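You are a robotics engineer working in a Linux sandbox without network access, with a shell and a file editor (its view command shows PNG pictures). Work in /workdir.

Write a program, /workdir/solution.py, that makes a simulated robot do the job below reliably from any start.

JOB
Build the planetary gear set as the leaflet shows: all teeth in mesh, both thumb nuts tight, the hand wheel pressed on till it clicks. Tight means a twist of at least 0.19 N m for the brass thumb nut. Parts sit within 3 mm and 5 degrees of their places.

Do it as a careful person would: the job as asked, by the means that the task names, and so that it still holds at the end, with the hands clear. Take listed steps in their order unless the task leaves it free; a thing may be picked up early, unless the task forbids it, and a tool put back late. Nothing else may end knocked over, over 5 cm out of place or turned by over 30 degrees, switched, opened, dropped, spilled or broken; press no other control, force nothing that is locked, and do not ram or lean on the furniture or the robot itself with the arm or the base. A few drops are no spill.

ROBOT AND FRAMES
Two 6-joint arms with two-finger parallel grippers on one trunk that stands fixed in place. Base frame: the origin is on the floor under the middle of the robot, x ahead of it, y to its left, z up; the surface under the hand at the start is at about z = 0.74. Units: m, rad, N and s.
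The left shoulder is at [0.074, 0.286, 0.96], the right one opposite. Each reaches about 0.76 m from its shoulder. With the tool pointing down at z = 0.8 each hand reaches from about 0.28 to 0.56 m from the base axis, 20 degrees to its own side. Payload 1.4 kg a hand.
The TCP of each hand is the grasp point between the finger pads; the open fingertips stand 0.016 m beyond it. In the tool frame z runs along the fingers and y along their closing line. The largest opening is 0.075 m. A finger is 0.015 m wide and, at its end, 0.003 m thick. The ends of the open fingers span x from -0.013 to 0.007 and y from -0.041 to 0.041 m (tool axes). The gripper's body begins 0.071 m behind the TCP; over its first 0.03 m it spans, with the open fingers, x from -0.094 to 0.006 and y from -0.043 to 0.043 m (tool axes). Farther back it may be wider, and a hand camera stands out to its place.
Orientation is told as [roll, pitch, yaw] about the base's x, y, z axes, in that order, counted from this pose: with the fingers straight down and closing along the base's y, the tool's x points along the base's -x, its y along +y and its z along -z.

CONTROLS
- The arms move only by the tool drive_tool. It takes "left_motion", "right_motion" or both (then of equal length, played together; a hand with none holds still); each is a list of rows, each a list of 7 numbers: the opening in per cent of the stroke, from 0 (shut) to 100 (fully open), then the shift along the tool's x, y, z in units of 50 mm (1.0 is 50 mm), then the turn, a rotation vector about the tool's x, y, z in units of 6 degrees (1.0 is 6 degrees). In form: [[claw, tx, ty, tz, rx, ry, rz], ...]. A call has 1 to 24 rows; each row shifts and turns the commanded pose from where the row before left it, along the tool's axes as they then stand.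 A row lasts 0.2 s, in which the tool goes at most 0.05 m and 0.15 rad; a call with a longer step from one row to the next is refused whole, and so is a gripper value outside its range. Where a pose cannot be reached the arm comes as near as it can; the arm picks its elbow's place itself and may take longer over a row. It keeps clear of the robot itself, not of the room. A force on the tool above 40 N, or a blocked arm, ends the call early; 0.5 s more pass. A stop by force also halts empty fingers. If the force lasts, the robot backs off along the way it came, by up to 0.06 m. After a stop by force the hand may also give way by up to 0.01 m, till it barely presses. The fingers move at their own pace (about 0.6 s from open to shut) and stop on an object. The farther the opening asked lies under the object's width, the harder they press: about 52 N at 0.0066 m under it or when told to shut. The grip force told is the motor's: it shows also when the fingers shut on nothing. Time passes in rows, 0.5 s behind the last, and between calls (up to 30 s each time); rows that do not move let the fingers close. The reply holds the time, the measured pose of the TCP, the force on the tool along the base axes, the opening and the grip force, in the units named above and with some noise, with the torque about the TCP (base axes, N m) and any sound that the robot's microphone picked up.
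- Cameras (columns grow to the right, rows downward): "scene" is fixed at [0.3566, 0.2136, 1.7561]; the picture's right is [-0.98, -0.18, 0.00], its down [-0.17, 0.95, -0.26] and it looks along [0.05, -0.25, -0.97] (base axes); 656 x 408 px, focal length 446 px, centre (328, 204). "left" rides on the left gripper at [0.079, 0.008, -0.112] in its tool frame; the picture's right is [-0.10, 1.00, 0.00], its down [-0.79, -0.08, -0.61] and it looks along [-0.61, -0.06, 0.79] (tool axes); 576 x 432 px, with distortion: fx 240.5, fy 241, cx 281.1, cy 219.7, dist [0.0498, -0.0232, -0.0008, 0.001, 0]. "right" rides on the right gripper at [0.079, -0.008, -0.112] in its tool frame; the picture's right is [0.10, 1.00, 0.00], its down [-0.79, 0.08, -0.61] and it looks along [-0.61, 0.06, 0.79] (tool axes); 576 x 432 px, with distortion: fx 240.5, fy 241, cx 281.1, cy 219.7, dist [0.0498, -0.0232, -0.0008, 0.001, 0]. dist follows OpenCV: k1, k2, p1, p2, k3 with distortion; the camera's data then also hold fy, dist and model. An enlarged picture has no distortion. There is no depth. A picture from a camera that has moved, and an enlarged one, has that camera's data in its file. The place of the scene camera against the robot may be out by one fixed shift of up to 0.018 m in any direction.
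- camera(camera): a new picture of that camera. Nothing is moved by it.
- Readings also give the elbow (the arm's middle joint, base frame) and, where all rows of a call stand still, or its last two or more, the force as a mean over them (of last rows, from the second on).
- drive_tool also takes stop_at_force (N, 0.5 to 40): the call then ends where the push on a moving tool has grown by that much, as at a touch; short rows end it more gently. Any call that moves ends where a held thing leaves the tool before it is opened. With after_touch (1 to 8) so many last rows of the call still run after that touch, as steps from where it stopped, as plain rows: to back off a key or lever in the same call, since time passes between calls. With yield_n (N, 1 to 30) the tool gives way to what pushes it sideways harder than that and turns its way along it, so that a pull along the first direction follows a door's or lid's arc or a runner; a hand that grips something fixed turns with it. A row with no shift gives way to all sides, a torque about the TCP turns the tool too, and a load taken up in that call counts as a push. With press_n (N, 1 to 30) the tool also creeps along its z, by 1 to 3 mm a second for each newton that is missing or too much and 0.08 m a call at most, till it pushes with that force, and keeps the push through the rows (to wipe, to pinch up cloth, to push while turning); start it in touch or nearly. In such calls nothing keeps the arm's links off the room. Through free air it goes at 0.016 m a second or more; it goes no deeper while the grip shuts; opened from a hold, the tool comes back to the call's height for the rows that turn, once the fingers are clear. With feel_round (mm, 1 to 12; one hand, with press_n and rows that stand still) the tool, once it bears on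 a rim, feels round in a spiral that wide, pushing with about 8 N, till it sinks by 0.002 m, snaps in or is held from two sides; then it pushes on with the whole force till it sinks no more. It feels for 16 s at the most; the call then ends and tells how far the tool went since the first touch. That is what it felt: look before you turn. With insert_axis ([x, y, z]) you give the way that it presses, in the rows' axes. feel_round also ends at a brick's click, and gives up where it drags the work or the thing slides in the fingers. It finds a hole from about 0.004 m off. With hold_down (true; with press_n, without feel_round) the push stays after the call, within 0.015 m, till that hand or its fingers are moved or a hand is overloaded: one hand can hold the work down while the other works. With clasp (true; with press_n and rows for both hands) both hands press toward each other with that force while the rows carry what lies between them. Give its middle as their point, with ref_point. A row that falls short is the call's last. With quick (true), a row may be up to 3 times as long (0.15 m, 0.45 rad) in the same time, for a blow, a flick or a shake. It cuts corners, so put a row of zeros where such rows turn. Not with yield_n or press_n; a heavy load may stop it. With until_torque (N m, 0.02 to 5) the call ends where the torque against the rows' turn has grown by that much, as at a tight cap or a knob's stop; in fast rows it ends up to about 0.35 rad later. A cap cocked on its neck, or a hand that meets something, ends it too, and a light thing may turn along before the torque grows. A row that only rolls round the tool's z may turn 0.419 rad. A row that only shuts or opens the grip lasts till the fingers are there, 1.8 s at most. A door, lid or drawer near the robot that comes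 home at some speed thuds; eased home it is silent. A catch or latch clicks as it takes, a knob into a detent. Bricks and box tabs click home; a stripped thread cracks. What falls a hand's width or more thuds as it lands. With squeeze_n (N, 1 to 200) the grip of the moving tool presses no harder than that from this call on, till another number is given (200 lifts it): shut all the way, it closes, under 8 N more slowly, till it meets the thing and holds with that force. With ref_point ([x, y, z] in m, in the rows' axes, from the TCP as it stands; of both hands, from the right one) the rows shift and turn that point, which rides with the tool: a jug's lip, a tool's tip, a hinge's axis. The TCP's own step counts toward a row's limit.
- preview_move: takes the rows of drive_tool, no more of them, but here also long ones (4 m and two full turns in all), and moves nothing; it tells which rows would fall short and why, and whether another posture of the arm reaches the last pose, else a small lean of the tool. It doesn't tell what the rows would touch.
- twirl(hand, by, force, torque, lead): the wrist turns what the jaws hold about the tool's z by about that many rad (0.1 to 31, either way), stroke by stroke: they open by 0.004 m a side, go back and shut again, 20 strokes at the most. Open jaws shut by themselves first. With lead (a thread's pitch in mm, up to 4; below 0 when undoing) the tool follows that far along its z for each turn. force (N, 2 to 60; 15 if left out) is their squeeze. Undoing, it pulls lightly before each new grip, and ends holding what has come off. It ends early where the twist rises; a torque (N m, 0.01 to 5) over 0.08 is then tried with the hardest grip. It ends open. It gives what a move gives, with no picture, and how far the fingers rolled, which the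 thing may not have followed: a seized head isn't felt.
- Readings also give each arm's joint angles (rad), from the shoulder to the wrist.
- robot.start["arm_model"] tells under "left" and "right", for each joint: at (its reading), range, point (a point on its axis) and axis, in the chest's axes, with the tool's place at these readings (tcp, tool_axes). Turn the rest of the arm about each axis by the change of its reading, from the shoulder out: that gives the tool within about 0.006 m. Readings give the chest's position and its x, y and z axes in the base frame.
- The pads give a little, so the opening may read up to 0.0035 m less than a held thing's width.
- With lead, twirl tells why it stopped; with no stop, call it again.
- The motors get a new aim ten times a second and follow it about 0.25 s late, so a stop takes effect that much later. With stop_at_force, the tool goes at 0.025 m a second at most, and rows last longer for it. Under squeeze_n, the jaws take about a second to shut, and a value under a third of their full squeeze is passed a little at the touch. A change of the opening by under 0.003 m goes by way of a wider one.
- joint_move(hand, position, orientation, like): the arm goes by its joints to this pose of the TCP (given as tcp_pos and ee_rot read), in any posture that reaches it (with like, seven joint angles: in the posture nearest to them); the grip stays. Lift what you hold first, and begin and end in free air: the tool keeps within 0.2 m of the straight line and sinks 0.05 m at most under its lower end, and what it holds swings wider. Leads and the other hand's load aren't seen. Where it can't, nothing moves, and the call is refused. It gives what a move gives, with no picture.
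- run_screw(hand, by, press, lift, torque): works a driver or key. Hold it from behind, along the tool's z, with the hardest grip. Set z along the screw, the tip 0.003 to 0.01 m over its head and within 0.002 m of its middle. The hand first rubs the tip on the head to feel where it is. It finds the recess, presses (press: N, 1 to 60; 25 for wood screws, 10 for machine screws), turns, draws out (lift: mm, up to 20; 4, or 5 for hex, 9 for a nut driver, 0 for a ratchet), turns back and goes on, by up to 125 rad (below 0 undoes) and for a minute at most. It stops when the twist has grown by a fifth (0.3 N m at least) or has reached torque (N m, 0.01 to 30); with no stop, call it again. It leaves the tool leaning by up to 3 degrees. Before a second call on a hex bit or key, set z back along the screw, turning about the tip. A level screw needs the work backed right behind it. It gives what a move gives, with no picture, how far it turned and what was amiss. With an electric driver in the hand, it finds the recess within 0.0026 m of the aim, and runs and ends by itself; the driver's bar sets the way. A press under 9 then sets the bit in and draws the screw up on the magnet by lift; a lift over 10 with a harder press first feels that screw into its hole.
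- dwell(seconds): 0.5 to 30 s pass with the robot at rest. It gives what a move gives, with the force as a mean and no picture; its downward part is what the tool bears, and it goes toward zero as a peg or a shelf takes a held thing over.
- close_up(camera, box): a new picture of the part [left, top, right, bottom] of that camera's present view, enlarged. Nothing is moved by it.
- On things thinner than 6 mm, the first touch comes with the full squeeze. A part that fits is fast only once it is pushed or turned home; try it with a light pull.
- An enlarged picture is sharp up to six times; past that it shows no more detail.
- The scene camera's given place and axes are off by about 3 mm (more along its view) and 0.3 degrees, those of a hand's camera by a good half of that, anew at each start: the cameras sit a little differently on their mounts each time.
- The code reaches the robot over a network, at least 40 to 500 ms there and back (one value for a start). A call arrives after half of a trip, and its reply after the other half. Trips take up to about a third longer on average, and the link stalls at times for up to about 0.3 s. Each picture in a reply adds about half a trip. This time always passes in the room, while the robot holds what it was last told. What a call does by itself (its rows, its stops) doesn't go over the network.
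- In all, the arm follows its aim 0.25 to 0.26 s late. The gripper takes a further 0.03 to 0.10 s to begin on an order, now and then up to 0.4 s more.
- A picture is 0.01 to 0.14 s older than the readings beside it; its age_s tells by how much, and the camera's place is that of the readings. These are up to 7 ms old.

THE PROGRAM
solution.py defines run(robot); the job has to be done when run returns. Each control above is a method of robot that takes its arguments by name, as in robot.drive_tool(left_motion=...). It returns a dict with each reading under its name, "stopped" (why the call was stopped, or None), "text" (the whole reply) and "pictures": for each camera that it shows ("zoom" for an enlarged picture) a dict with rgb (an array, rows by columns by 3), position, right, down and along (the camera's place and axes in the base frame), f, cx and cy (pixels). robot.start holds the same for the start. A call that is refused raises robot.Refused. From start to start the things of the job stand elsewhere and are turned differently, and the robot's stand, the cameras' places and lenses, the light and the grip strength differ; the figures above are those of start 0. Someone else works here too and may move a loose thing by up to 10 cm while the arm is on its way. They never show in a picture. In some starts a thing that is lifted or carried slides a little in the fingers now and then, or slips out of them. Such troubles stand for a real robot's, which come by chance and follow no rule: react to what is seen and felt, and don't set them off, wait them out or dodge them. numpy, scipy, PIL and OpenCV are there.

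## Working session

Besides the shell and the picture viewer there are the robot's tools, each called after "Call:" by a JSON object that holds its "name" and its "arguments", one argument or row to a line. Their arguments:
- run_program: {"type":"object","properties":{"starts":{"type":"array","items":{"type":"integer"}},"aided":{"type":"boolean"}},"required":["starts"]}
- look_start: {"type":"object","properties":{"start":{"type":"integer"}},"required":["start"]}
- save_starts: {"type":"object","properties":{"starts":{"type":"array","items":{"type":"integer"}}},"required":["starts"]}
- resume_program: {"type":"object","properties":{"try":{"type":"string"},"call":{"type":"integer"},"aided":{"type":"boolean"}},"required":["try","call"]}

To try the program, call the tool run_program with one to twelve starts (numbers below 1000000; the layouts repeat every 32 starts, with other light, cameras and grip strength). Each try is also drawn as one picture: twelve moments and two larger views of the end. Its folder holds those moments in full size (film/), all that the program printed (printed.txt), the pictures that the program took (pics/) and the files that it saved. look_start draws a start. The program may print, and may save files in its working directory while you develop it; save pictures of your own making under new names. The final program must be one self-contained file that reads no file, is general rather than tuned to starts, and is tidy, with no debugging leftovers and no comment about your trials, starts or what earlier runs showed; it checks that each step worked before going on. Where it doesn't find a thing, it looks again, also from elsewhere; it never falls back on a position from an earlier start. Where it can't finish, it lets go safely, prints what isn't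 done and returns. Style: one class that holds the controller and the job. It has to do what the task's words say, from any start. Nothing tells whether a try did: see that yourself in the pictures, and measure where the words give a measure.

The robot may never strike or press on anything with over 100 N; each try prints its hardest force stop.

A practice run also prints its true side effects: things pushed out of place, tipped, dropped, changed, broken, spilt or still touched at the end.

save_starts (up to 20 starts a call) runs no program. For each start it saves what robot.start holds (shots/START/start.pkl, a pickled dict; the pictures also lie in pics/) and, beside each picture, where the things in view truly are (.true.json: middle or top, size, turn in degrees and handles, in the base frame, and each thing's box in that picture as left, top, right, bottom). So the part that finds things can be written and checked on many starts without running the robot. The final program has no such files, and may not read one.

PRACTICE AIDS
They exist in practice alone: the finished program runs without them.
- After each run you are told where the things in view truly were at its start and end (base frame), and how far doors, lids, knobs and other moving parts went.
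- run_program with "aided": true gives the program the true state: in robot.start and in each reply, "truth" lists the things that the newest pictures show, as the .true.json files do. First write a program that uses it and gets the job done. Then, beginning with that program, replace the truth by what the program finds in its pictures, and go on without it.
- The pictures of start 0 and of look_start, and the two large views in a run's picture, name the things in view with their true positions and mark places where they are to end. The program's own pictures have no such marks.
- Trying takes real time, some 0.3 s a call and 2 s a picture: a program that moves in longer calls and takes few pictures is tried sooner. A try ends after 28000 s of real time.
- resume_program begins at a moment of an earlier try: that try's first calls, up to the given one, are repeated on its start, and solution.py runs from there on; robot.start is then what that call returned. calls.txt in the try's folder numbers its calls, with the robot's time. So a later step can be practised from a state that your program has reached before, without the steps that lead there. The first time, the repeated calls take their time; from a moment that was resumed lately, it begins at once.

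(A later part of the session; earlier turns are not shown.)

Call:
{"name": "run_program", "arguments": {
  "starts": [28,29,30,31,322,323,329,330,331,337,338,340],
  "aided": false
}}

```text
start 28: the program ran to its end; ended at 1823 s after 1177 calls; force stops 0; side effects: none; picture: runs/038_start28/film.png
truly, at the start (base frame, m): gear plate middle [0.632, -0.019, 0.77], turned -19.0 degrees; sun gear middle [0.446, 0.137, 0.764], turned -46.0 degrees; planet gear middle [0.439, -0.384, 0.752], turned -41.0 degrees; planet gear middle [0.386, -0.165, 0.752], turned -136.0 degrees; planet gear middle [0.735, -0.287, 0.752], turned -109.0 degrees; planet gear middle [0.625, -0.303, 0.752], turned -128.0 degrees; ring gear middle [0.54, 0.287, 0.751], turned -30.0 degrees; spacer sleeve middle [0.506, 0.151, 0.754], turned 133.0 degrees; spacer sleeve middle [0.383, 0.128, 0.754], turned 114.0 degrees; gear bridge middle [0.385, -0.019, 0.744], turned -59.0 degrees; brass thumb nut middle [0.374, -0.255, 0.747], turned -31.0 degrees; brass thumb nut middle [0.524, -0.359, 0.747], turned 84.0 degrees; hand wheel middle [0.62, -0.227, 0.748], turned 80.0 degrees
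truly, at the end (base frame, m): gear plate middle [0.467, -0.145, 0.77], turned -26.0 degrees; planet gear middle [0.456, -0.111, 0.764], turned -11.0 degrees; planet gear middle [0.433, -0.157, 0.764], turned -132.0 degrees; planet gear middle [0.479, -0.179, 0.764], turned -70.0 degrees; planet gear middle [0.501, -0.133, 0.764], turned -100.0 degrees; ring gear middle [0.468, -0.144, 0.763], turned -66.0 degrees; spacer sleeve middle [0.545, -0.182, 0.766], turned 16.0 degrees; gear bridge middle [0.467, -0.145, 0.784], turned -26.0 degrees; brass thumb nut middle [0.39, -0.107, 0.795], turned -40.0 degrees; brass thumb nut middle [0.545, -0.182, 0.795], turned -80.0 degrees; hand wheel middle [0.467, -0.145, 0.798], turned 100.0 degrees
A step has failed: the planet gear is not where it was.
A step has failed: the spacer sleeve does not go on.
A step has failed: the fingers did not close on the thumb nut.
The gear set is built.

start 29: the program ran to its end; ended at 1425 s after 896 calls; force stops 0; side effects: none; picture: runs/038_start29/film.png
truly, at the start (base frame, m): gear plate middle [0.493, 0.048, 0.77], turned -91.0 degrees; sun gear middle [0.383, 0.391, 0.764], turned -161.0 degrees; planet gear middle [0.354, -0.142, 0.752], turned 79.0 degrees; planet gear middle [0.304, 0.108, 0.752], turned -172.0 degrees; planet gear middle [0.455, -0.15, 0.752], turned -37.0 degrees; planet gear middle [0.349, -0.011, 0.752], turned 139.0 degrees; ring gear middle [0.529, 0.264, 0.751], turned 83.0 degrees; spacer sleeve middle [0.32, 0.281, 0.754], turned 45.0 degrees; spacer sleeve middle [0.367, 0.442, 0.754], turned -5.0 degrees; gear bridge middle [0.369, 0.214, 0.744], turned -92.0 degrees; brass thumb nut middle [0.668, -0.026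, 0.747], turned 96.0 degrees; brass thumb nut middle [0.496, -0.23, 0.747], turned -74.0 degrees; hand wheel middle [0.569, -0.186, 0.748], turned 154.0 degrees
truly, at the end (base frame, m): gear plate middle [0.395, 0.009, 0.77], turned -117.0 degrees; sun gear middle [0.395, 0.009, 0.776], turned 152.0 degrees; planet gear middle [0.36, -0.002, 0.764], turned 77.0 degrees; planet gear middle [0.429, 0.02, 0.764], turned -131.0 degrees; planet gear middle [0.406, -0.025, 0.764], turned -103.0 degrees; planet gear middle [0.384, 0.043, 0.764], turned 139.0 degrees; ring gear middle [0.394, 0.009, 0.763], turned -7.0 degrees; gear bridge middle [0.395, 0.009, 0.784], turned -117.0 degrees; brass thumb nut middle [0.434, 0.086, 0.795], turned 91.0 degrees; brass thumb nut middle [0.355, -0.067, 0.795], turned -107.0 degrees; hand wheel middle [0.395, 0.009, 0.798], turned -18.0 degrees
The gear set is built.

start 30: the program ran to its end; ended at 1492 s after 917 calls; force stops 0; side effects: none; picture: runs/038_start30/film.png
truly, at the start (base frame, m): gear plate middle [0.543, 0.012, 0.77], turned -2.0 degrees; sun gear middle [0.493, 0.386, 0.764], turned -69.0 degrees; planet gear middle [0.365, -0.256, 0.752], turned -87.0 degrees; planet gear middle [0.433, -0.207, 0.752], turned -136.0 degrees; planet gear middle [0.507, -0.213, 0.752], turned 109.0 degrees; planet gear middle [0.301, -0.292, 0.752], turned -173.0 degrees; ring gear middle [0.454, 0.21, 0.751], turned 25.0 degrees; spacer sleeve middle [0.273, 0.288, 0.754], turned 134.0 degrees; spacer sleeve middle [0.344, 0.095, 0.754], turned -14.0 degrees; gear bridge middle [0.351, -0.026, 0.744], turned -116.0 degrees; brass thumb nut middle [0.59, -0.249, 0.747], turned -98.0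 degrees; brass thumb nut middle [0.536, -0.104, 0.747], turned -5.0 degrees; hand wheel middle [0.328, -0.168, 0.748], turned 77.0 degrees
truly, at the end (base frame, m): gear plate middle [0.352, -0.057, 0.77], turned 0.0 degrees; sun gear middle [0.352, -0.057, 0.776], turned -148.0 degrees; planet gear middle [0.326, -0.082, 0.764], turned -76.0 degrees; planet gear middle [0.377, -0.032, 0.764], turned -107.0 degrees; planet gear middle [0.377, -0.082, 0.764], turned 135.0 degrees; planet gear middle [0.326, -0.032, 0.764], turned -138.0 degrees; ring gear middle [0.352, -0.057, 0.763], turned 40.0 degrees; gear bridge middle [0.352, -0.057, 0.784], turned 0.0 degrees; brass thumb nut middle [0.438, -0.057, 0.795], turned 6.0 degrees; brass thumb nut middle [0.266, -0.057, 0.795], turned 64.0 degrees; hand wheel middle [0.352, -0.057, 0.798], turned 74.0 degrees
A step has failed: the planet gear is not where it was.
The gear set is built.

start 31: the program ran to its end; ended at 1658 s after 966 calls; force stops 0; side effects: none; picture: runs/038_start31/film.png
truly, at the start (base frame, m): gear plate middle [0.53, 0.025, 0.77], turned -90.0 degrees; sun gear middle [0.34, 0.328, 0.764], turned -70.0 degrees; planet gear middle [0.654, -0.237, 0.752], turned 87.0 degrees; planet gear middle [0.513, -0.175, 0.752], turned 133.0 degrees; planet gear middle [0.383, 0.129, 0.752], turned 58.0 degrees; planet gear middle [0.437, -0.117, 0.752], turned 89.0 degrees; ring gear middle [0.539, 0.28, 0.751], turned -66.0 degrees; spacer sleeve middle [0.406, -0.059, 0.754], turned -63.0 degrees; spacer sleeve middle [0.313, 0.201, 0.754], turned 149.0 degrees; gear bridge middle [0.336, -0.044, 0.744], turned 90.0 degrees; brass thumb nut middle [0.648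, 0.002, 0.747], turned 48.0 degrees; brass thumb nut middle [0.349, -0.222, 0.747], turned 176.0 degrees; hand wheel middle [0.667, -0.112, 0.748], turned 20.0 degrees
truly, at the end (base frame, m): gear plate middle [0.374, 0.021, 0.77], turned -96.0 degrees; sun gear middle [0.374, 0.021, 0.776], turned -127.0 degrees; planet gear middle [0.352, 0.049, 0.764], turned 130.0 degrees; planet gear middle [0.397, -0.007, 0.764], turned 69.0 degrees; planet gear middle [0.403, 0.043, 0.764], turned 38.0 degrees; planet gear middle [0.347, -0.002, 0.764], turned 100.0 degrees; ring gear middle [0.375, 0.02, 0.763], turned -116.0 degrees; spacer sleeve middle [0.366, -0.065, 0.766], turned -24.0 degrees; spacer sleeve middle [0.384, 0.106, 0.766], turned 113.0 degrees; gear bridge middle [0.375, 0.021, 0.784], turned 84.0 degrees; brass thumb nut middle [0.384, 0.106, 0.795], turned 10.0 degrees; brass thumb nut middle [0.365, -0.065, 0.795], turned 153.0 degrees; hand wheel middle [0.374, 0.021, 0.798], turned 29.0 degrees
The gear set is built.

start 322: the program ran to its end; ended at 1607 s after 931 calls; force stops 0; side effects: none; picture: runs/038_start322/film.png
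truly, at the start (base frame, m): gear plate middle [0.481, -0.011, 0.77], turned -91.0 degrees; sun gear middle [0.299, 0.122, 0.764], turned 55.0 degrees; planet gear middle [0.479, -0.212, 0.752], turned -94.0 degrees; planet gear middle [0.365, -0.252, 0.752], turned 92.0 degrees; planet gear middle [0.282, 0.045, 0.752], turned -58.0 degrees; planet gear middle [0.368, -0.179, 0.752], turned -105.0 degrees; ring gear middle [0.54, 0.241, 0.751], turned -40.0 degrees; spacer sleeve middle [0.388, 0.132, 0.754], turned 109.0 degrees; spacer sleeve middle [0.367, 0.087, 0.754], turned 91.0 degrees; gear bridge middle [0.648, 0.035, 0.744], turned -96.0 degrees; brass thumb nut middle [0.425, -0.248, 0.747], turned 98.0 degrees; brass thumb nut middle [0.349, -0.079, 0.747], turned -142.0 degrees; hand wheel middle [0.571, -0.216, 0.748], turned 73.0 degrees
truly, at the end (base frame, m): gear plate middle [0.398, -0.047, 0.77], turned -91.0 degrees; sun gear middle [0.398, -0.047, 0.776], turned -31.0 degrees; planet gear middle [0.422, -0.073, 0.764], turned -76.0 degrees; planet gear middle [0.424, -0.023, 0.764], turned 163.0 degrees; planet gear middle [0.373, -0.021, 0.764], turned -78.0 degrees; planet gear middle [0.372, -0.072, 0.764], turned -76.0 degrees; ring gear middle [0.398, -0.047, 0.763], turned -91.0 degrees; spacer sleeve middle [0.4, 0.038, 0.766], turned 62.0 degrees; spacer sleeve middle [0.396, -0.134, 0.766], turned 17.0 degrees; gear bridge middle [0.398, -0.047, 0.784], turned -91.0 degrees; brass thumb nut middle [0.396, -0.133, 0.795], turned 97.0 degrees; brass thumb nut middle [0.399, 0.039, 0.795], turned -6.0 degrees; hand wheel middle [0.398, -0.047, 0.798], turned 112.0 degrees
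A step has failed: the spacer sleeve cannot be gripped as it lies.
The gear set is built.

start 323: the program ran to its end; ended at 1708 s after 979 calls; force stops 0; side effects: none; picture: runs/038_start323/film.png
truly, at the start (base frame, m): gear plate middle [0.574, -0.03, 0.77], turned -6.0 degrees; sun gear middle [0.465, 0.11, 0.764], turned -105.0 degrees; planet gear middle [0.49, -0.219, 0.752], turned -98.0 degrees; planet gear middle [0.448, -0.287, 0.752], turned 8.0 degrees; planet gear middle [0.352, -0.331, 0.752], turned 83.0 degrees; planet gear middle [0.714, -0.291, 0.752], turned 133.0 degrees; ring gear middle [0.553, 0.234, 0.751], turned 9.0 degrees; spacer sleeve middle [0.631, 0.097, 0.754], turned 64.0 degrees; spacer sleeve middle [0.399, 0.326, 0.754], turned -34.0 degrees; gear bridge middle [0.366, -0.101, 0.744], turned -114.0 degrees; brass thumb nut middle [0.339, -0.233, 0.747], turned 81.0 degrees; brass thumb nut middle [0.462, -0.341, 0.747], turned 96.0 degrees; hand wheel middle [0.602, -0.207, 0.748], turned 166.0 degrees
truly, at the end (base frame, m): gear plate middle [0.41, -0.097, 0.77], turned -13.0 degrees; sun gear middle [0.41, -0.097, 0.776], turned -133.0 degrees; planet gear middle [0.429, -0.127, 0.764], turned -87.0 degrees; planet gear middle [0.44, -0.078, 0.764], turned 31.0 degrees; planet gear middle [0.379, -0.116, 0.764], turned 120.0 degrees; planet gear middle [0.391, -0.066, 0.764], turned -179.0 degrees; ring gear middle [0.41, -0.096, 0.763], turned 7.0 degrees; spacer sleeve middle [0.494, -0.117, 0.766], turned -131.0 degrees; gear bridge middle [0.41, -0.097, 0.784], turned 167.0 degrees; brass thumb nut middle [0.494, -0.117, 0.795], turned -27.0 degrees; brass thumb nut middle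 [0.326, -0.077, 0.795], turned 112.0 degrees; hand wheel middle [0.41, -0.097, 0.798], turned -171.0 degrees
The gear set is built.

start 329: the program ran to its end; ended at 1999 s after 1009 calls; force stops 0; side effects: none; picture: runs/038_start329/film.png
truly, at the start (base frame, m): gear plate middle [0.609, -0.017, 0.77], turned 125.0 degrees; sun gear middle [0.341, 0.049, 0.764], turned -70.0 degrees; planet gear middle [0.218, -0.14, 0.752], turned -151.0 degrees; planet gear middle [0.363, -0.284, 0.752], turned -130.0 degrees; planet gear middle [0.436, -0.032, 0.752], turned 47.0 degrees; planet gear middle [0.364, -0.052, 0.752], turned 149.0 degrees; ring gear middle [0.661, 0.3, 0.751], turned -26.0 degrees; spacer sleeve middle [0.617, 0.17, 0.754], turned -91.0 degrees; spacer sleeve middle [0.54, 0.252, 0.754], turned 121.0 degrees; gear bridge middle [0.487, 0.104, 0.744], turned -138.0 degrees; brass thumb nut middle [0.36, -0.19, 0.747], turned 145.0 degrees; brass thumb nut middle [0.488, -0.162, 0.747], turned 49.0 degrees; hand wheel middle [0.575, -0.198, 0.748], turned 172.0 degrees
truly, at the end (base frame, m): gear plate middle [0.403, -0.013, 0.77], turned 113.0 degrees; sun gear middle [0.403, -0.013, 0.776], turned -126.0 degrees; planet gear middle [0.417, 0.02, 0.764], turned 97.0 degrees; planet gear middle [0.389, -0.046, 0.764], turned -145.0 degrees; planet gear middle [0.37, 0.001, 0.764], turned 126.0 degrees; planet gear middle [0.436, -0.027, 0.764], turned 97.0 degrees; ring gear middle [0.403, -0.013, 0.763], turned -68.0 degrees; spacer sleeve middle [0.436, -0.093, 0.766], turned -129.0 degrees; spacer sleeve middle [0.37, 0.066, 0.766], turned 144.0 degrees; gear bridge middle [0.403, -0.013, 0.784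], turned 112.0 degrees; brass thumb nut middle [0.436, -0.093, 0.795], turned 115.0 degrees; brass thumb nut middle [0.37, 0.066, 0.795], turned -23.0 degrees; hand wheel middle [0.403, -0.013, 0.798], turned -148.0 degrees; idler block middle [0.084, -0.749, 0.75], turned -127.0 degrees; extruder cover middle [0.166, -0.781, 0.744], turned -139.0 degrees
The gear set is built.

start 330: the program ran to its end; ended at 2174 s after 1045 calls; force stops 0; side effects: none; picture: runs/038_start330/film.png
truly, at the start (base frame, m): gear plate middle [0.53, 0.025, 0.77], turned -90.0 degrees; sun gear middle [0.435, 0.397, 0.764], turned 68.0 degrees; planet gear middle [0.422, -0.129, 0.752], turned 7.0 degrees; planet gear middle [0.488, -0.222, 0.752], turned -92.0 degrees; planet gear middle [0.412, -0.035, 0.752], turned 87.0 degrees; planet gear middle [0.712, -0.121, 0.752], turned 166.0 degrees; ring gear middle [0.578, 0.244, 0.751], turned 143.0 degrees; spacer sleeve middle [0.415, 0.153, 0.754], turned -21.0 degrees; spacer sleeve middle [0.416, 0.253, 0.754], turned 102.0 degrees; gear bridge middle [0.342, 0.016, 0.744], turned -99.0 degrees; brass thumb nut middle [0.555, -0.213, 0.747], turned -25.0 degrees; brass thumb nut middle [0.402, -0.196, 0.747], turned 106.0 degrees; hand wheel middle [0.68, -0.021, 0.748], turned 165.0 degrees
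truly, at the end (base frame, m): gear plate middle [0.332, 0.055, 0.77], turned -148.0 degrees; sun gear middle [0.333, 0.055, 0.776], turned -57.0 degrees; planet gear middle [0.297, 0.063, 0.764], turned -42.0 degrees; planet gear middle [0.34, 0.09, 0.764], turned -71.0 degrees; planet gear middle [0.324, 0.02, 0.764], turned -14.0 degrees; planet gear middle [0.367, 0.047, 0.764], turned -133.0 degrees; ring gear middle [0.332, 0.055, 0.763], turned 33.0 degrees; spacer sleeve middle [0.405, 0.101, 0.766], turned -109.0 degrees; gear bridge middle [0.333, 0.055, 0.784], turned -148.0 degrees; brass thumb nut middle [0.405, 0.101, 0.795], turned -47.0 degrees; brass thumb nut middle [0.26, 0.009, 0.795], turned 20.0 degrees; hand wheel middle [0.333, 0.055, 0.798], turned -151.0 degrees
A step has failed: the left hand has lost its hold.
A step has failed: the plate is not where it was.
The gear set is built.

start 331: the program ran to its end; ended at 1743 s after 931 calls; force stops 0; side effects: none; picture: runs/038_start331/film.png
truly, at the start (base frame, m): gear plate middle [0.501, -0.076, 0.77], turned -85.0 degrees; sun gear middle [0.659, 0.045, 0.764], turned 162.0 degrees; planet gear middle [0.46, -0.253, 0.752], turned -93.0 degrees; planet gear middle [0.337, -0.345, 0.752], turned -24.0 degrees; planet gear middle [0.547, -0.256, 0.752], turned -104.0 degrees; planet gear middle [0.477, -0.349, 0.752], turned -20.0 degrees; ring gear middle [0.612, 0.217, 0.751], turned 176.0 degrees; spacer sleeve middle [0.253, 0.121, 0.754], turned 133.0 degrees; spacer sleeve middle [0.269, 0.074, 0.754], turned -81.0 degrees; gear bridge middle [0.346, -0.049, 0.744], turned -100.0 degrees; brass thumb nut middle [0.302, -0.21, 0.747], turned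 -165.0 degrees; brass thumb nut middle [0.622, -0.28, 0.747], turned -12.0 degrees; hand wheel middle [0.667, -0.115, 0.748], turned 21.0 degrees
truly, at the end (base frame, m): gear plate middle [0.41, -0.028, 0.77], turned -82.0 degrees; sun gear middle [0.41, -0.028, 0.776], turned 66.0 degrees; planet gear middle [0.439, -0.05, 0.764], turned -65.0 degrees; planet gear middle [0.389, -0.057, 0.764], turned 24.0 degrees; planet gear middle [0.432, 0.001, 0.764], turned 56.0 degrees; planet gear middle [0.382, -0.007, 0.764], turned 24.0 degrees; ring gear middle [0.41, -0.028, 0.763], turned -171.0 degrees; gear bridge middle [0.411, -0.028, 0.784], turned -82.0 degrees; brass thumb nut middle [0.423, -0.113, 0.795], turned 179.0 degrees; brass thumb nut middle [0.398, 0.057, 0.795], turned 4.0 degrees; hand wheel middle [0.41, -0.028, 0.798], turned 68.0 degrees
The gear set is built.

start 337: the program ran to its end; ended at 1958 s after 1036 calls; force stops 0; side effects: none; picture: runs/038_start337/film.png
truly, at the start (base frame, m): gear plate middle [0.53, -0.125, 0.77], turned -90.0 degrees; sun gear middle [0.347, 0.171, 0.764], turned -159.0 degrees; planet gear middle [0.452, -0.369, 0.752], turned 22.0 degrees; planet gear middle [0.496, -0.279, 0.752], turned -52.0 degrees; planet gear middle [0.683, -0.068, 0.752], turned 47.0 degrees; planet gear middle [0.577, -0.328, 0.752], turned -15.0 degrees; ring gear middle [0.555, 0.11, 0.751], turned -101.0 degrees; spacer sleeve middle [0.352, -0.016, 0.754], turned 158.0 degrees; spacer sleeve middle [0.42, 0.119, 0.754], turned 102.0 degrees; gear bridge middle [0.394, -0.2, 0.744], turned -99.0 degrees; brass thumb nut middle [0.558, -0.267, 0.747], turned -28.0 degrees; brass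 thumb nut middle [0.533, -0.409, 0.747], turned 121.0 degrees; hand wheel middle [0.662, -0.361, 0.748], turned 164.0 degrees
truly, at the end (base frame, m): gear plate middle [0.368, -0.012, 0.77], turned -94.0 degrees; planet gear middle [0.392, -0.039, 0.764], turned 66.0 degrees; planet gear middle [0.344, 0.014, 0.764], turned -26.0 degrees; planet gear middle [0.395, 0.011, 0.764], turned 3.0 degrees; planet gear middle [0.341, -0.036, 0.764], turned 6.0 degrees; ring gear middle [0.368, -0.013, 0.763], turned -116.0 degrees; spacer sleeve middle [0.363, -0.098, 0.766], turned 170.0 degrees; gear bridge middle [0.368, -0.013, 0.784], turned -94.0 degrees; brass thumb nut middle [0.373, 0.073, 0.795], turned 155.0 degrees; brass thumb nut middle [0.362, -0.098, 0.795], turned -147.0 degrees; hand wheel middle [0.368, -0.012, 0.798], turned -148.0 degrees
A step has failed: the sun gear is not where it was.
A step has failed: the left hand has lost its hold.
The gear set is built.

start 338: the program ran to its end; ended at 1995 s after 970 calls; force stops 0; side effects: none; picture: runs/038_start338/film.png
truly, at the start (base frame, m): gear plate middle [0.683, -0.061, 0.77], turned 89.0 degrees; sun gear middle [0.414, 0.271, 0.764], turned -47.0 degrees; planet gear middle [0.608, -0.318, 0.752], turned 51.0 degrees; planet gear middle [0.522, -0.281, 0.752], turned -73.0 degrees; planet gear middle [0.492, -0.35, 0.752], turned -98.0 degrees; planet gear middle [0.368, -0.24, 0.752], turned -5.0 degrees; ring gear middle [0.584, 0.229, 0.751], turned 47.0 degrees; spacer sleeve middle [0.373, 0.175, 0.754], turned 22.0 degrees; spacer sleeve middle [0.547, 0.054, 0.754], turned -161.0 degrees; gear bridge middle [0.412, 0.016, 0.744], turned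 107.0 degrees; brass thumb nut middle [0.681, -0.301, 0.747], turned -79.0 degrees; brass thumb nut middle [0.44, -0.139, 0.747], turned -57.0 degrees; hand wheel middle [0.521, -0.167, 0.748], turned -131.0 degrees
truly, at the end (base frame, m): gear plate middle [0.444, -0.007, 0.77], turned 71.0 degrees; planet gear middle [0.477, 0.009, 0.764], turned 84.0 degrees; planet gear middle [0.429, 0.025, 0.764], turned 114.0 degrees; planet gear middle [0.46, -0.039, 0.764], turned -155.0 degrees; planet gear middle [0.412, -0.023, 0.764], turned 25.0 degrees; ring gear middle [0.445, -0.007, 0.763], turned 10.0 degrees; spacer sleeve middle [0.473, 0.074, 0.766], turned 134.0 degrees; gear bridge middle [0.445, -0.007, 0.784], turned 71.0 degrees; brass thumb nut middle [0.473, 0.074, 0.795], turned -65.0 degrees; brass thumb nut middle [0.416, -0.088, 0.795], turned -80.0 degrees; hand wheel middle [0.445, -0.007, 0.798], turned -112.0 degrees
The gear set is built.

start 340: the program ran to its end; ended at 1581 s after 955 calls; force stops 0; side effects: none; picture: runs/038_start340/film.png
truly, at the start (base frame, m): gear plate middle [0.533, 0.072, 0.77], turned -73.0 degrees; sun gear middle [0.412, 0.35, 0.764], turned 151.0 degrees; planet gear middle [0.395, -0.132, 0.752], turned -46.0 degrees; planet gear middle [0.568, -0.223, 0.752], turned -100.0 degrees; planet gear middle [0.333, 0.13, 0.752], turned -10.0 degrees; planet gear middle [0.459, -0.203, 0.752], turned -68.0 degrees; ring gear middle [0.575, 0.351, 0.751], turned 131.0 degrees; spacer sleeve middle [0.451, 0.262, 0.754], turned -103.0 degrees; spacer sleeve middle [0.513, 0.219, 0.754], turned 103.0 degrees; gear bridge middle [0.397, 0.017, 0.744], turned -91.0 degrees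; brass thumb nut middle [0.708, -0.033, 0.747], turned -129.0 degrees; brass thumb nut middle [0.618, -0.081, 0.747], turned 70.0 degrees; hand wheel middle [0.674, -0.167, 0.748], turned 112.0 degrees
truly, at the end (base frame, m): gear plate middle [0.404, 0.032, 0.77], turned -73.0 degrees; planet gear middle [0.387, 0.0, 0.764], turned 4.0 degrees; planet gear middle [0.436, 0.015, 0.764], turned -57.0 degrees; planet gear middle [0.421, 0.064, 0.764], turned -28.0 degrees; planet gear middle [0.372, 0.049, 0.764], turned 4.0 degrees; ring gear middle [0.404, 0.032, 0.763], turned 128.0 degrees; spacer sleeve middle [0.379, 0.114, 0.766], turned -145.0 degrees; spacer sleeve middle [0.429, -0.05, 0.766], turned 77.0 degrees; gear bridge middle [0.404, 0.032, 0.784], turned -73.0 degrees; brass thumb nut middle [0.429, -0.05, 0.795], turned -147.0 degrees; brass thumb nut middle [0.379, 0.114, 0.795], turned 74.0 degrees; hand wheel middle [0.404, 0.032, 0.798], turned -127.0 degrees
The gear set is built.
```

```bash
cd /workdir && md5sum solution.py src/final.py && wc -l solution.py && ls runs | tail -20 && ls runs/038_start28 runs/038_start330
```

```text
33a8301baec16b4b7f47d8562d6d9465  solution.py
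33a8301baec16b4b7f47d8562d6d9465  src/final.py
1862 solution.py
035_start20
036_start116
036_start148
036_start20
036_start42
036_start52
036_start84
037_start194
038_start28
038_start29
038_start30
038_start31
038_start322
038_start323
038_start329
038_start330
038_start331
038_start337
038_start338
038_start340
runs/038_start28:
calls.txt
film
film.png
pics
printed.txt
solution.py

runs/038_start330:
calls.txt
film
film.png
pics
printed.txt
solution.py
```

View /workdir/runs/038_start28/film.png

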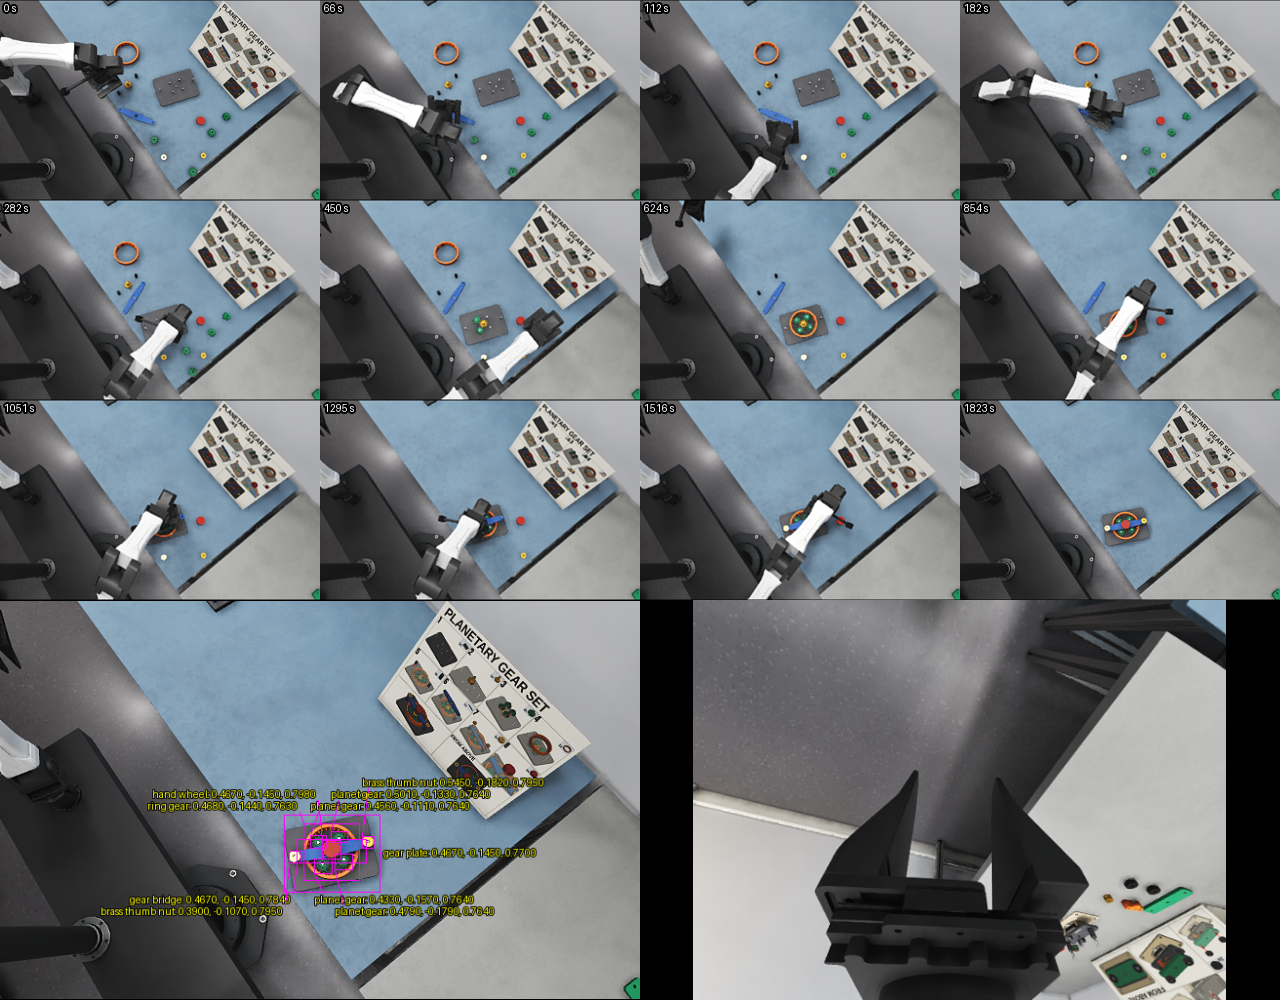

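View /workdir/runs/038_start330/film.png

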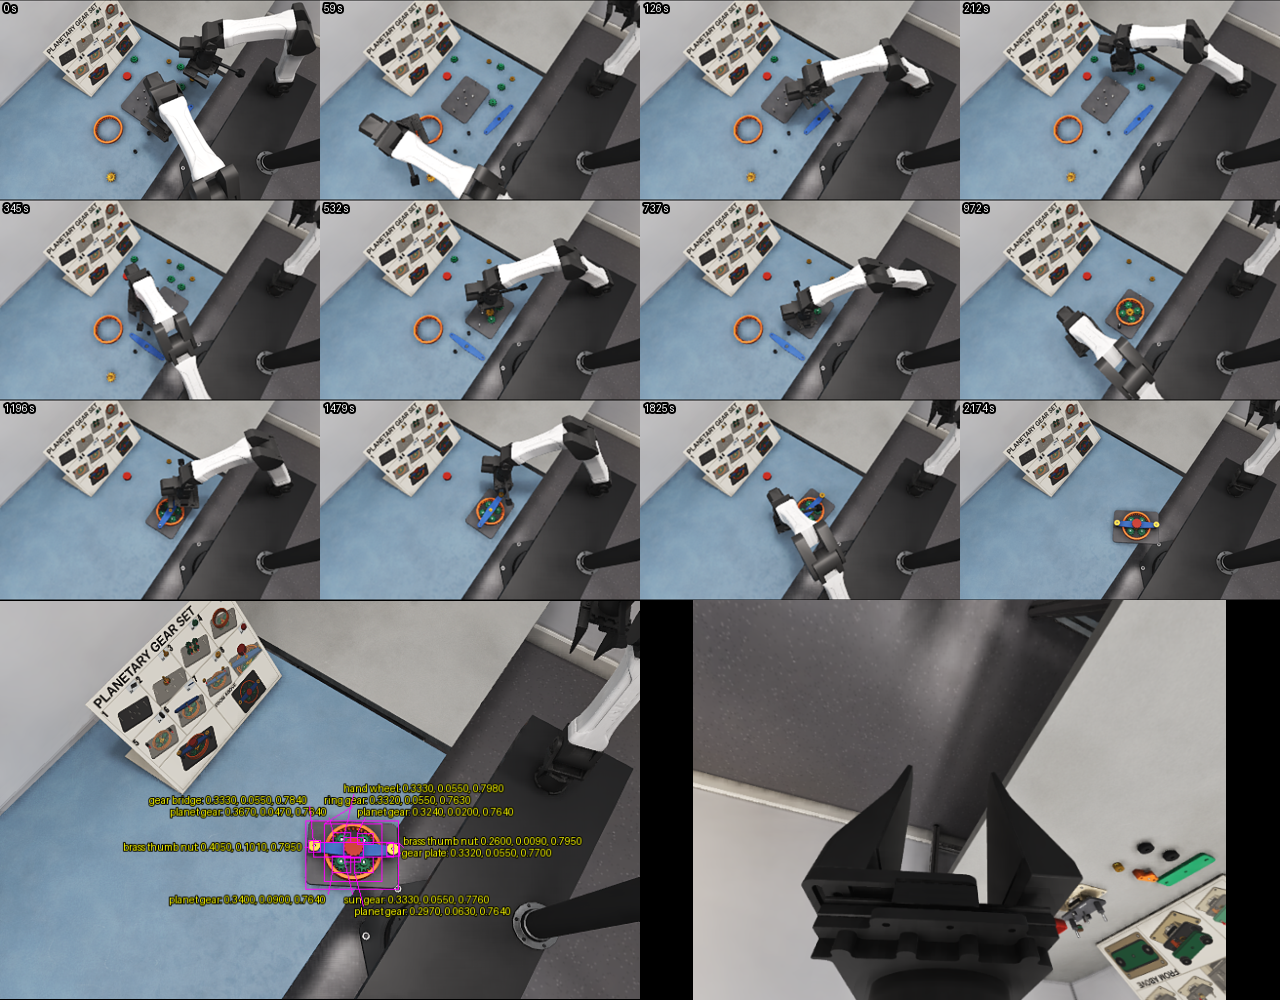

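```bash
cd /workdir && for s in 28 29 30 31 322 323 329 330 331 337 338 340; do echo "== $s"; cat runs/038_start$s/printed.txt | head -40; md5sum runs/038_start$s/solution.py; done
```

```text
== 28
A step has failed: the planet gear is not where it was.
A step has failed: the spacer sleeve does not go on.
A step has failed: the fingers did not close on the thumb nut.
The gear set is built.
33a8301baec16b4b7f47d8562d6d9465  runs/038_start28/solution.py
== 29
The gear set is built.
33a8301baec16b4b7f47d8562d6d9465  runs/038_start29/solution.py
== 30
A step has failed: the planet gear is not where it was.
The gear set is built.
33a8301baec16b4b7f47d8562d6d9465  runs/038_start30/solution.py
== 31
The gear set is built.
33a8301baec16b4b7f47d8562d6d9465  runs/038_start31/solution.py
== 322
A step has failed: the spacer sleeve cannot be gripped as it lies.
The gear set is built.
33a8301baec16b4b7f47d8562d6d9465  runs/038_start322/solution.py
== 323
The gear set is built.
33a8301baec16b4b7f47d8562d6d9465  runs/038_start323/solution.py
== 329
The gear set is built.
33a8301baec16b4b7f47d8562d6d9465  runs/038_start329/solution.py
== 330
A step has failed: the left hand has lost its hold.
A step has failed: the plate is not where it was.
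The gear set is built.
33a8301baec16b4b7f47d8562d6d9465  runs/038_start330/solution.py
== 331
The gear set is built.
33a8301baec16b4b7f47d8562d6d9465  runs/038_start331/solution.py
== 337
A step has failed: the sun gear is not where it was.
A step has failed: the left hand has lost its hold.
The gear set is built.
33a8301baec16b4b7f47d8562d6d9465  runs/038_start337/solution.py
== 338
The gear set is built.
33a8301baec16b4b7f47d8562d6d9465  runs/038_start338/solution.py
== 340
The gear set is built.
33a8301baec16b4b7f47d8562d6d9465  runs/038_start340/solution.py
```

```bash
cd /workdir && wc -l runs/038_start330/calls.txt && awk 'NR>0' runs/038_start330/calls.txt | tail -230 | cut -c1-220
```

```text
1045 runs/038_start330/calls.txt
816 1703.1 s drive_tool
817 1708.8 s drive_tool
818 1710.0 s drive_tool
819 1711.6 s drive_tool
820 1717.4 s drive_tool
821 1718.6 s drive_tool
822 1719.1 s close_up
823 1722.1 s drive_tool
824 1723.3 s drive_tool
825 1724.6 s drive_tool
826 1727.3 s drive_tool
827 1733.0 s drive_tool
828 1734.2 s drive_tool
829 1735.8 s drive_tool
830 1741.6 s drive_tool
831 1742.8 s drive_tool
832 1743.3 s close_up
833 1746.5 s drive_tool
834 1747.7 s drive_tool
835 1750.7 s drive_tool
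836 1756.4 s drive_tool
837 1757.6 s drive_tool
838 1759.3 s drive_tool
839 1765.2 s drive_tool
840 1766.6 s drive_tool
841 1767.2 s close_up
842 1770.4 s drive_tool
843 1771.7 s drive_tool
844 1772.9 s drive_tool
845 1775.4 s drive_tool
846 1781.1 s drive_tool
847 1782.4 s drive_tool
848 1784.1 s drive_tool
849 1789.9 s drive_tool
850 1791.2 s drive_tool
851 1791.7 s close_up
852 1794.9 s drive_tool
853 1796.2 s drive_tool
854 1797.5 s drive_tool
855 1800.5 s drive_tool
856 1806.2 s drive_tool
857 1807.5 s drive_tool
858 1809.1 s drive_tool
859 1815.0 s drive_tool
860 1816.2 s drive_tool
861 1816.7 s close_up
862 1819.6 s drive_tool
863 1820.9 s drive_tool
864 1822.1 s drive_tool
865 1824.8 s drive_tool
866 1830.4 s drive_tool
867 1831.7 s drive_tool
868 1833.3 s drive_tool
869 1839.2 s drive_tool
870 1840.5 s drive_tool
871 1841.0 s close_up
872 1843.9 s drive_tool
873 1845.2 s drive_tool
874 1846.5 s drive_tool
875 1849.4 s drive_tool
876 1855.5 s drive_tool
877 1856.8 s drive_tool
878 1858.5 s drive_tool
879 1864.4 s drive_tool
880 1865.6 s drive_tool
881 1866.1 s close_up
882 1869.6 s drive_tool
883 1870.8 s drive_tool
884 1872.0 s drive_tool
885 1874.7 s drive_tool
886 1880.3 s drive_tool
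887 1881.5 s drive_tool
888 1883.2 s drive_tool
889 1889.0 s drive_tool
890 1890.3 s drive_tool
891 1891.0 s close_up
892 1894.2 s drive_tool
893 1895.4 s drive_tool
894 1897.0 s drive_tool
895 1902.7 s drive_tool
896 1904.0 s drive_tool
897 1905.6 s drive_tool
898 1911.5 s drive_tool
899 1912.9 s drive_tool
900 1913.5 s close_up
901 1916.8 s drive_tool
902 1918.4 s drive_tool
903 1922.6 s drive_tool
904 1923.9 s drive_tool
905 1925.2 s drive_tool
906 1926.4 s drive_tool
907 1927.8 s dwell
908 1929.5 s dwell
909 1930.9 s dwell
910 1932.1 s drive_tool
911 1933.6 s dwell
912 1935.2 s dwell
913 1936.8 s dwell
914 1938.0 s drive_tool
915 1939.4 s dwell
916 1941.1 s dwell
917 1942.7 s dwell
918 1944.0 s drive_tool
919 1945.7 s dwell
920 1947.2 s dwell
921 1948.7 s dwell
922 1949.9 s drive_tool
923 1951.4 s dwell
924 1952.8 s dwell
925 1954.4 s dwell
926 1956.0 s drive_tool
927 1957.7 s drive_tool
928 1959.5 s drive_tool
929 1960.0 s close_up
930 1962.5 s close_up
931 1965.4 s drive_tool
932 1967.0 s drive_tool
933 1968.4 s drive_tool
934 1969.8 s drive_tool
935 1971.0 s joint_move
936 1976.7 s drive_tool
937 1977.2 s close_up
938 1977.9 s close_up
939 1978.6 s close_up
940 1985.7 s drive_tool
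941 1987.0 s drive_tool
942 1987.5 s close_up
943 1990.8 s drive_tool
944 1992.7 s drive_tool
945 1994.6 s drive_tool
946 1995.8 s drive_tool
947 1996.3 s close_up
948 1999.2 s drive_tool
949 2000.6 s drive_tool
950 2001.9 s drive_tool
951 2003.4 s dwell
952 2004.9 s dwell
953 2006.4 s dwell
954 2007.7 s drive_tool
955 2009.2 s dwell
956 2010.7 s dwell
957 2012.2 s dwell
958 2013.4 s drive_tool
959 2015.1 s dwell
960 2016.6 s dwell
961 2018.1 s dwell
962 2019.5 s drive_tool
963 2021.1 s dwell
964 2022.5 s dwell
965 2024.0 s dwell
966 2025.2 s drive_tool
967 2026.9 s dwell
968 2028.3 s dwell
969 2029.8 s dwell
970 2031.0 s drive_tool
971 2032.5 s dwell
972 2034.1 s dwell
973 2035.6 s dwell
974 2037.1 s drive_tool
975 2038.9 s drive_tool
976 2041.0 s drive_tool
977 2041.6 s close_up
978 2043.9 s close_up
979 2046.2 s drive_tool
980 2047.5 s joint_move
981 2053.2 s drive_tool
982 2053.7 s close_up
983 2054.4 s close_up
984 2055.1 s close_up
985 2062.7 s drive_tool
986 2066.6 s drive_tool
987 2067.1 s close_up
988 2069.5 s drive_tool
989 2071.4 s drive_tool
990 2071.9 s close_up
991 2074.0 s drive_tool
992 2076.0 s drive_tool
993 2077.3 s drive_tool
994 2079.5 s drive_tool
995 2081.7 s drive_tool
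996 2082.2 s close_up
997 2086.2 s drive_tool
998 2086.9 s close_up
999 2089.2 s drive_tool
1000 2090.9 s drive_tool
1001 2092.4 s drive_tool
1002 2093.8 s drive_tool
1003 2095.0 s drive_tool
1004 2096.7 s drive_tool
1005 2099.3 s drive_tool
1006 2105.1 s drive_tool
1007 2106.5 s drive_tool
1008 2107.0 s close_up
1009 2107.7 s close_up
1010 2108.4 s close_up
1011 2115.6 s drive_tool
1012 2117.5 s drive_tool
1013 2118.1 s close_up
1014 2120.4 s drive_tool
1015 2122.2 s drive_tool
1016 2122.7 s close_up
1017 2124.9 s drive_tool
1018 2126.6 s drive_tool
1019 2127.8 s drive_tool
1020 2129.5 s drive_tool
1021 2131.4 s drive_tool
1022 2132.0 s close_up
1023 2135.4 s drive_tool
1024 2136.0 s close_up
1025 2136.9 s close_up
1026 2140.2 s drive_tool
1027 2140.8 s close_up
1028 2141.6 s close_up
1029 2144.8 s drive_tool
1030 2146.1 s drive_tool
1031 2147.2 s drive_tool
1032 2149.0 s drive_tool
1033 2150.7 s drive_tool
1034 2152.7 s drive_tool
1035 2155.2 s drive_tool
1036 2156.9 s drive_tool
1037 2158.5 s drive_tool
1038 2160.3 s drive_tool
1039 2160.8 s close_up
1040 2162.7 s close_up
1041 2169.3 s drive_tool
1042 2171.5 s drive_tool
1043 2172.0 s close_up
1044 2172.7 s close_up
1045 2173.5 s close_up
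```

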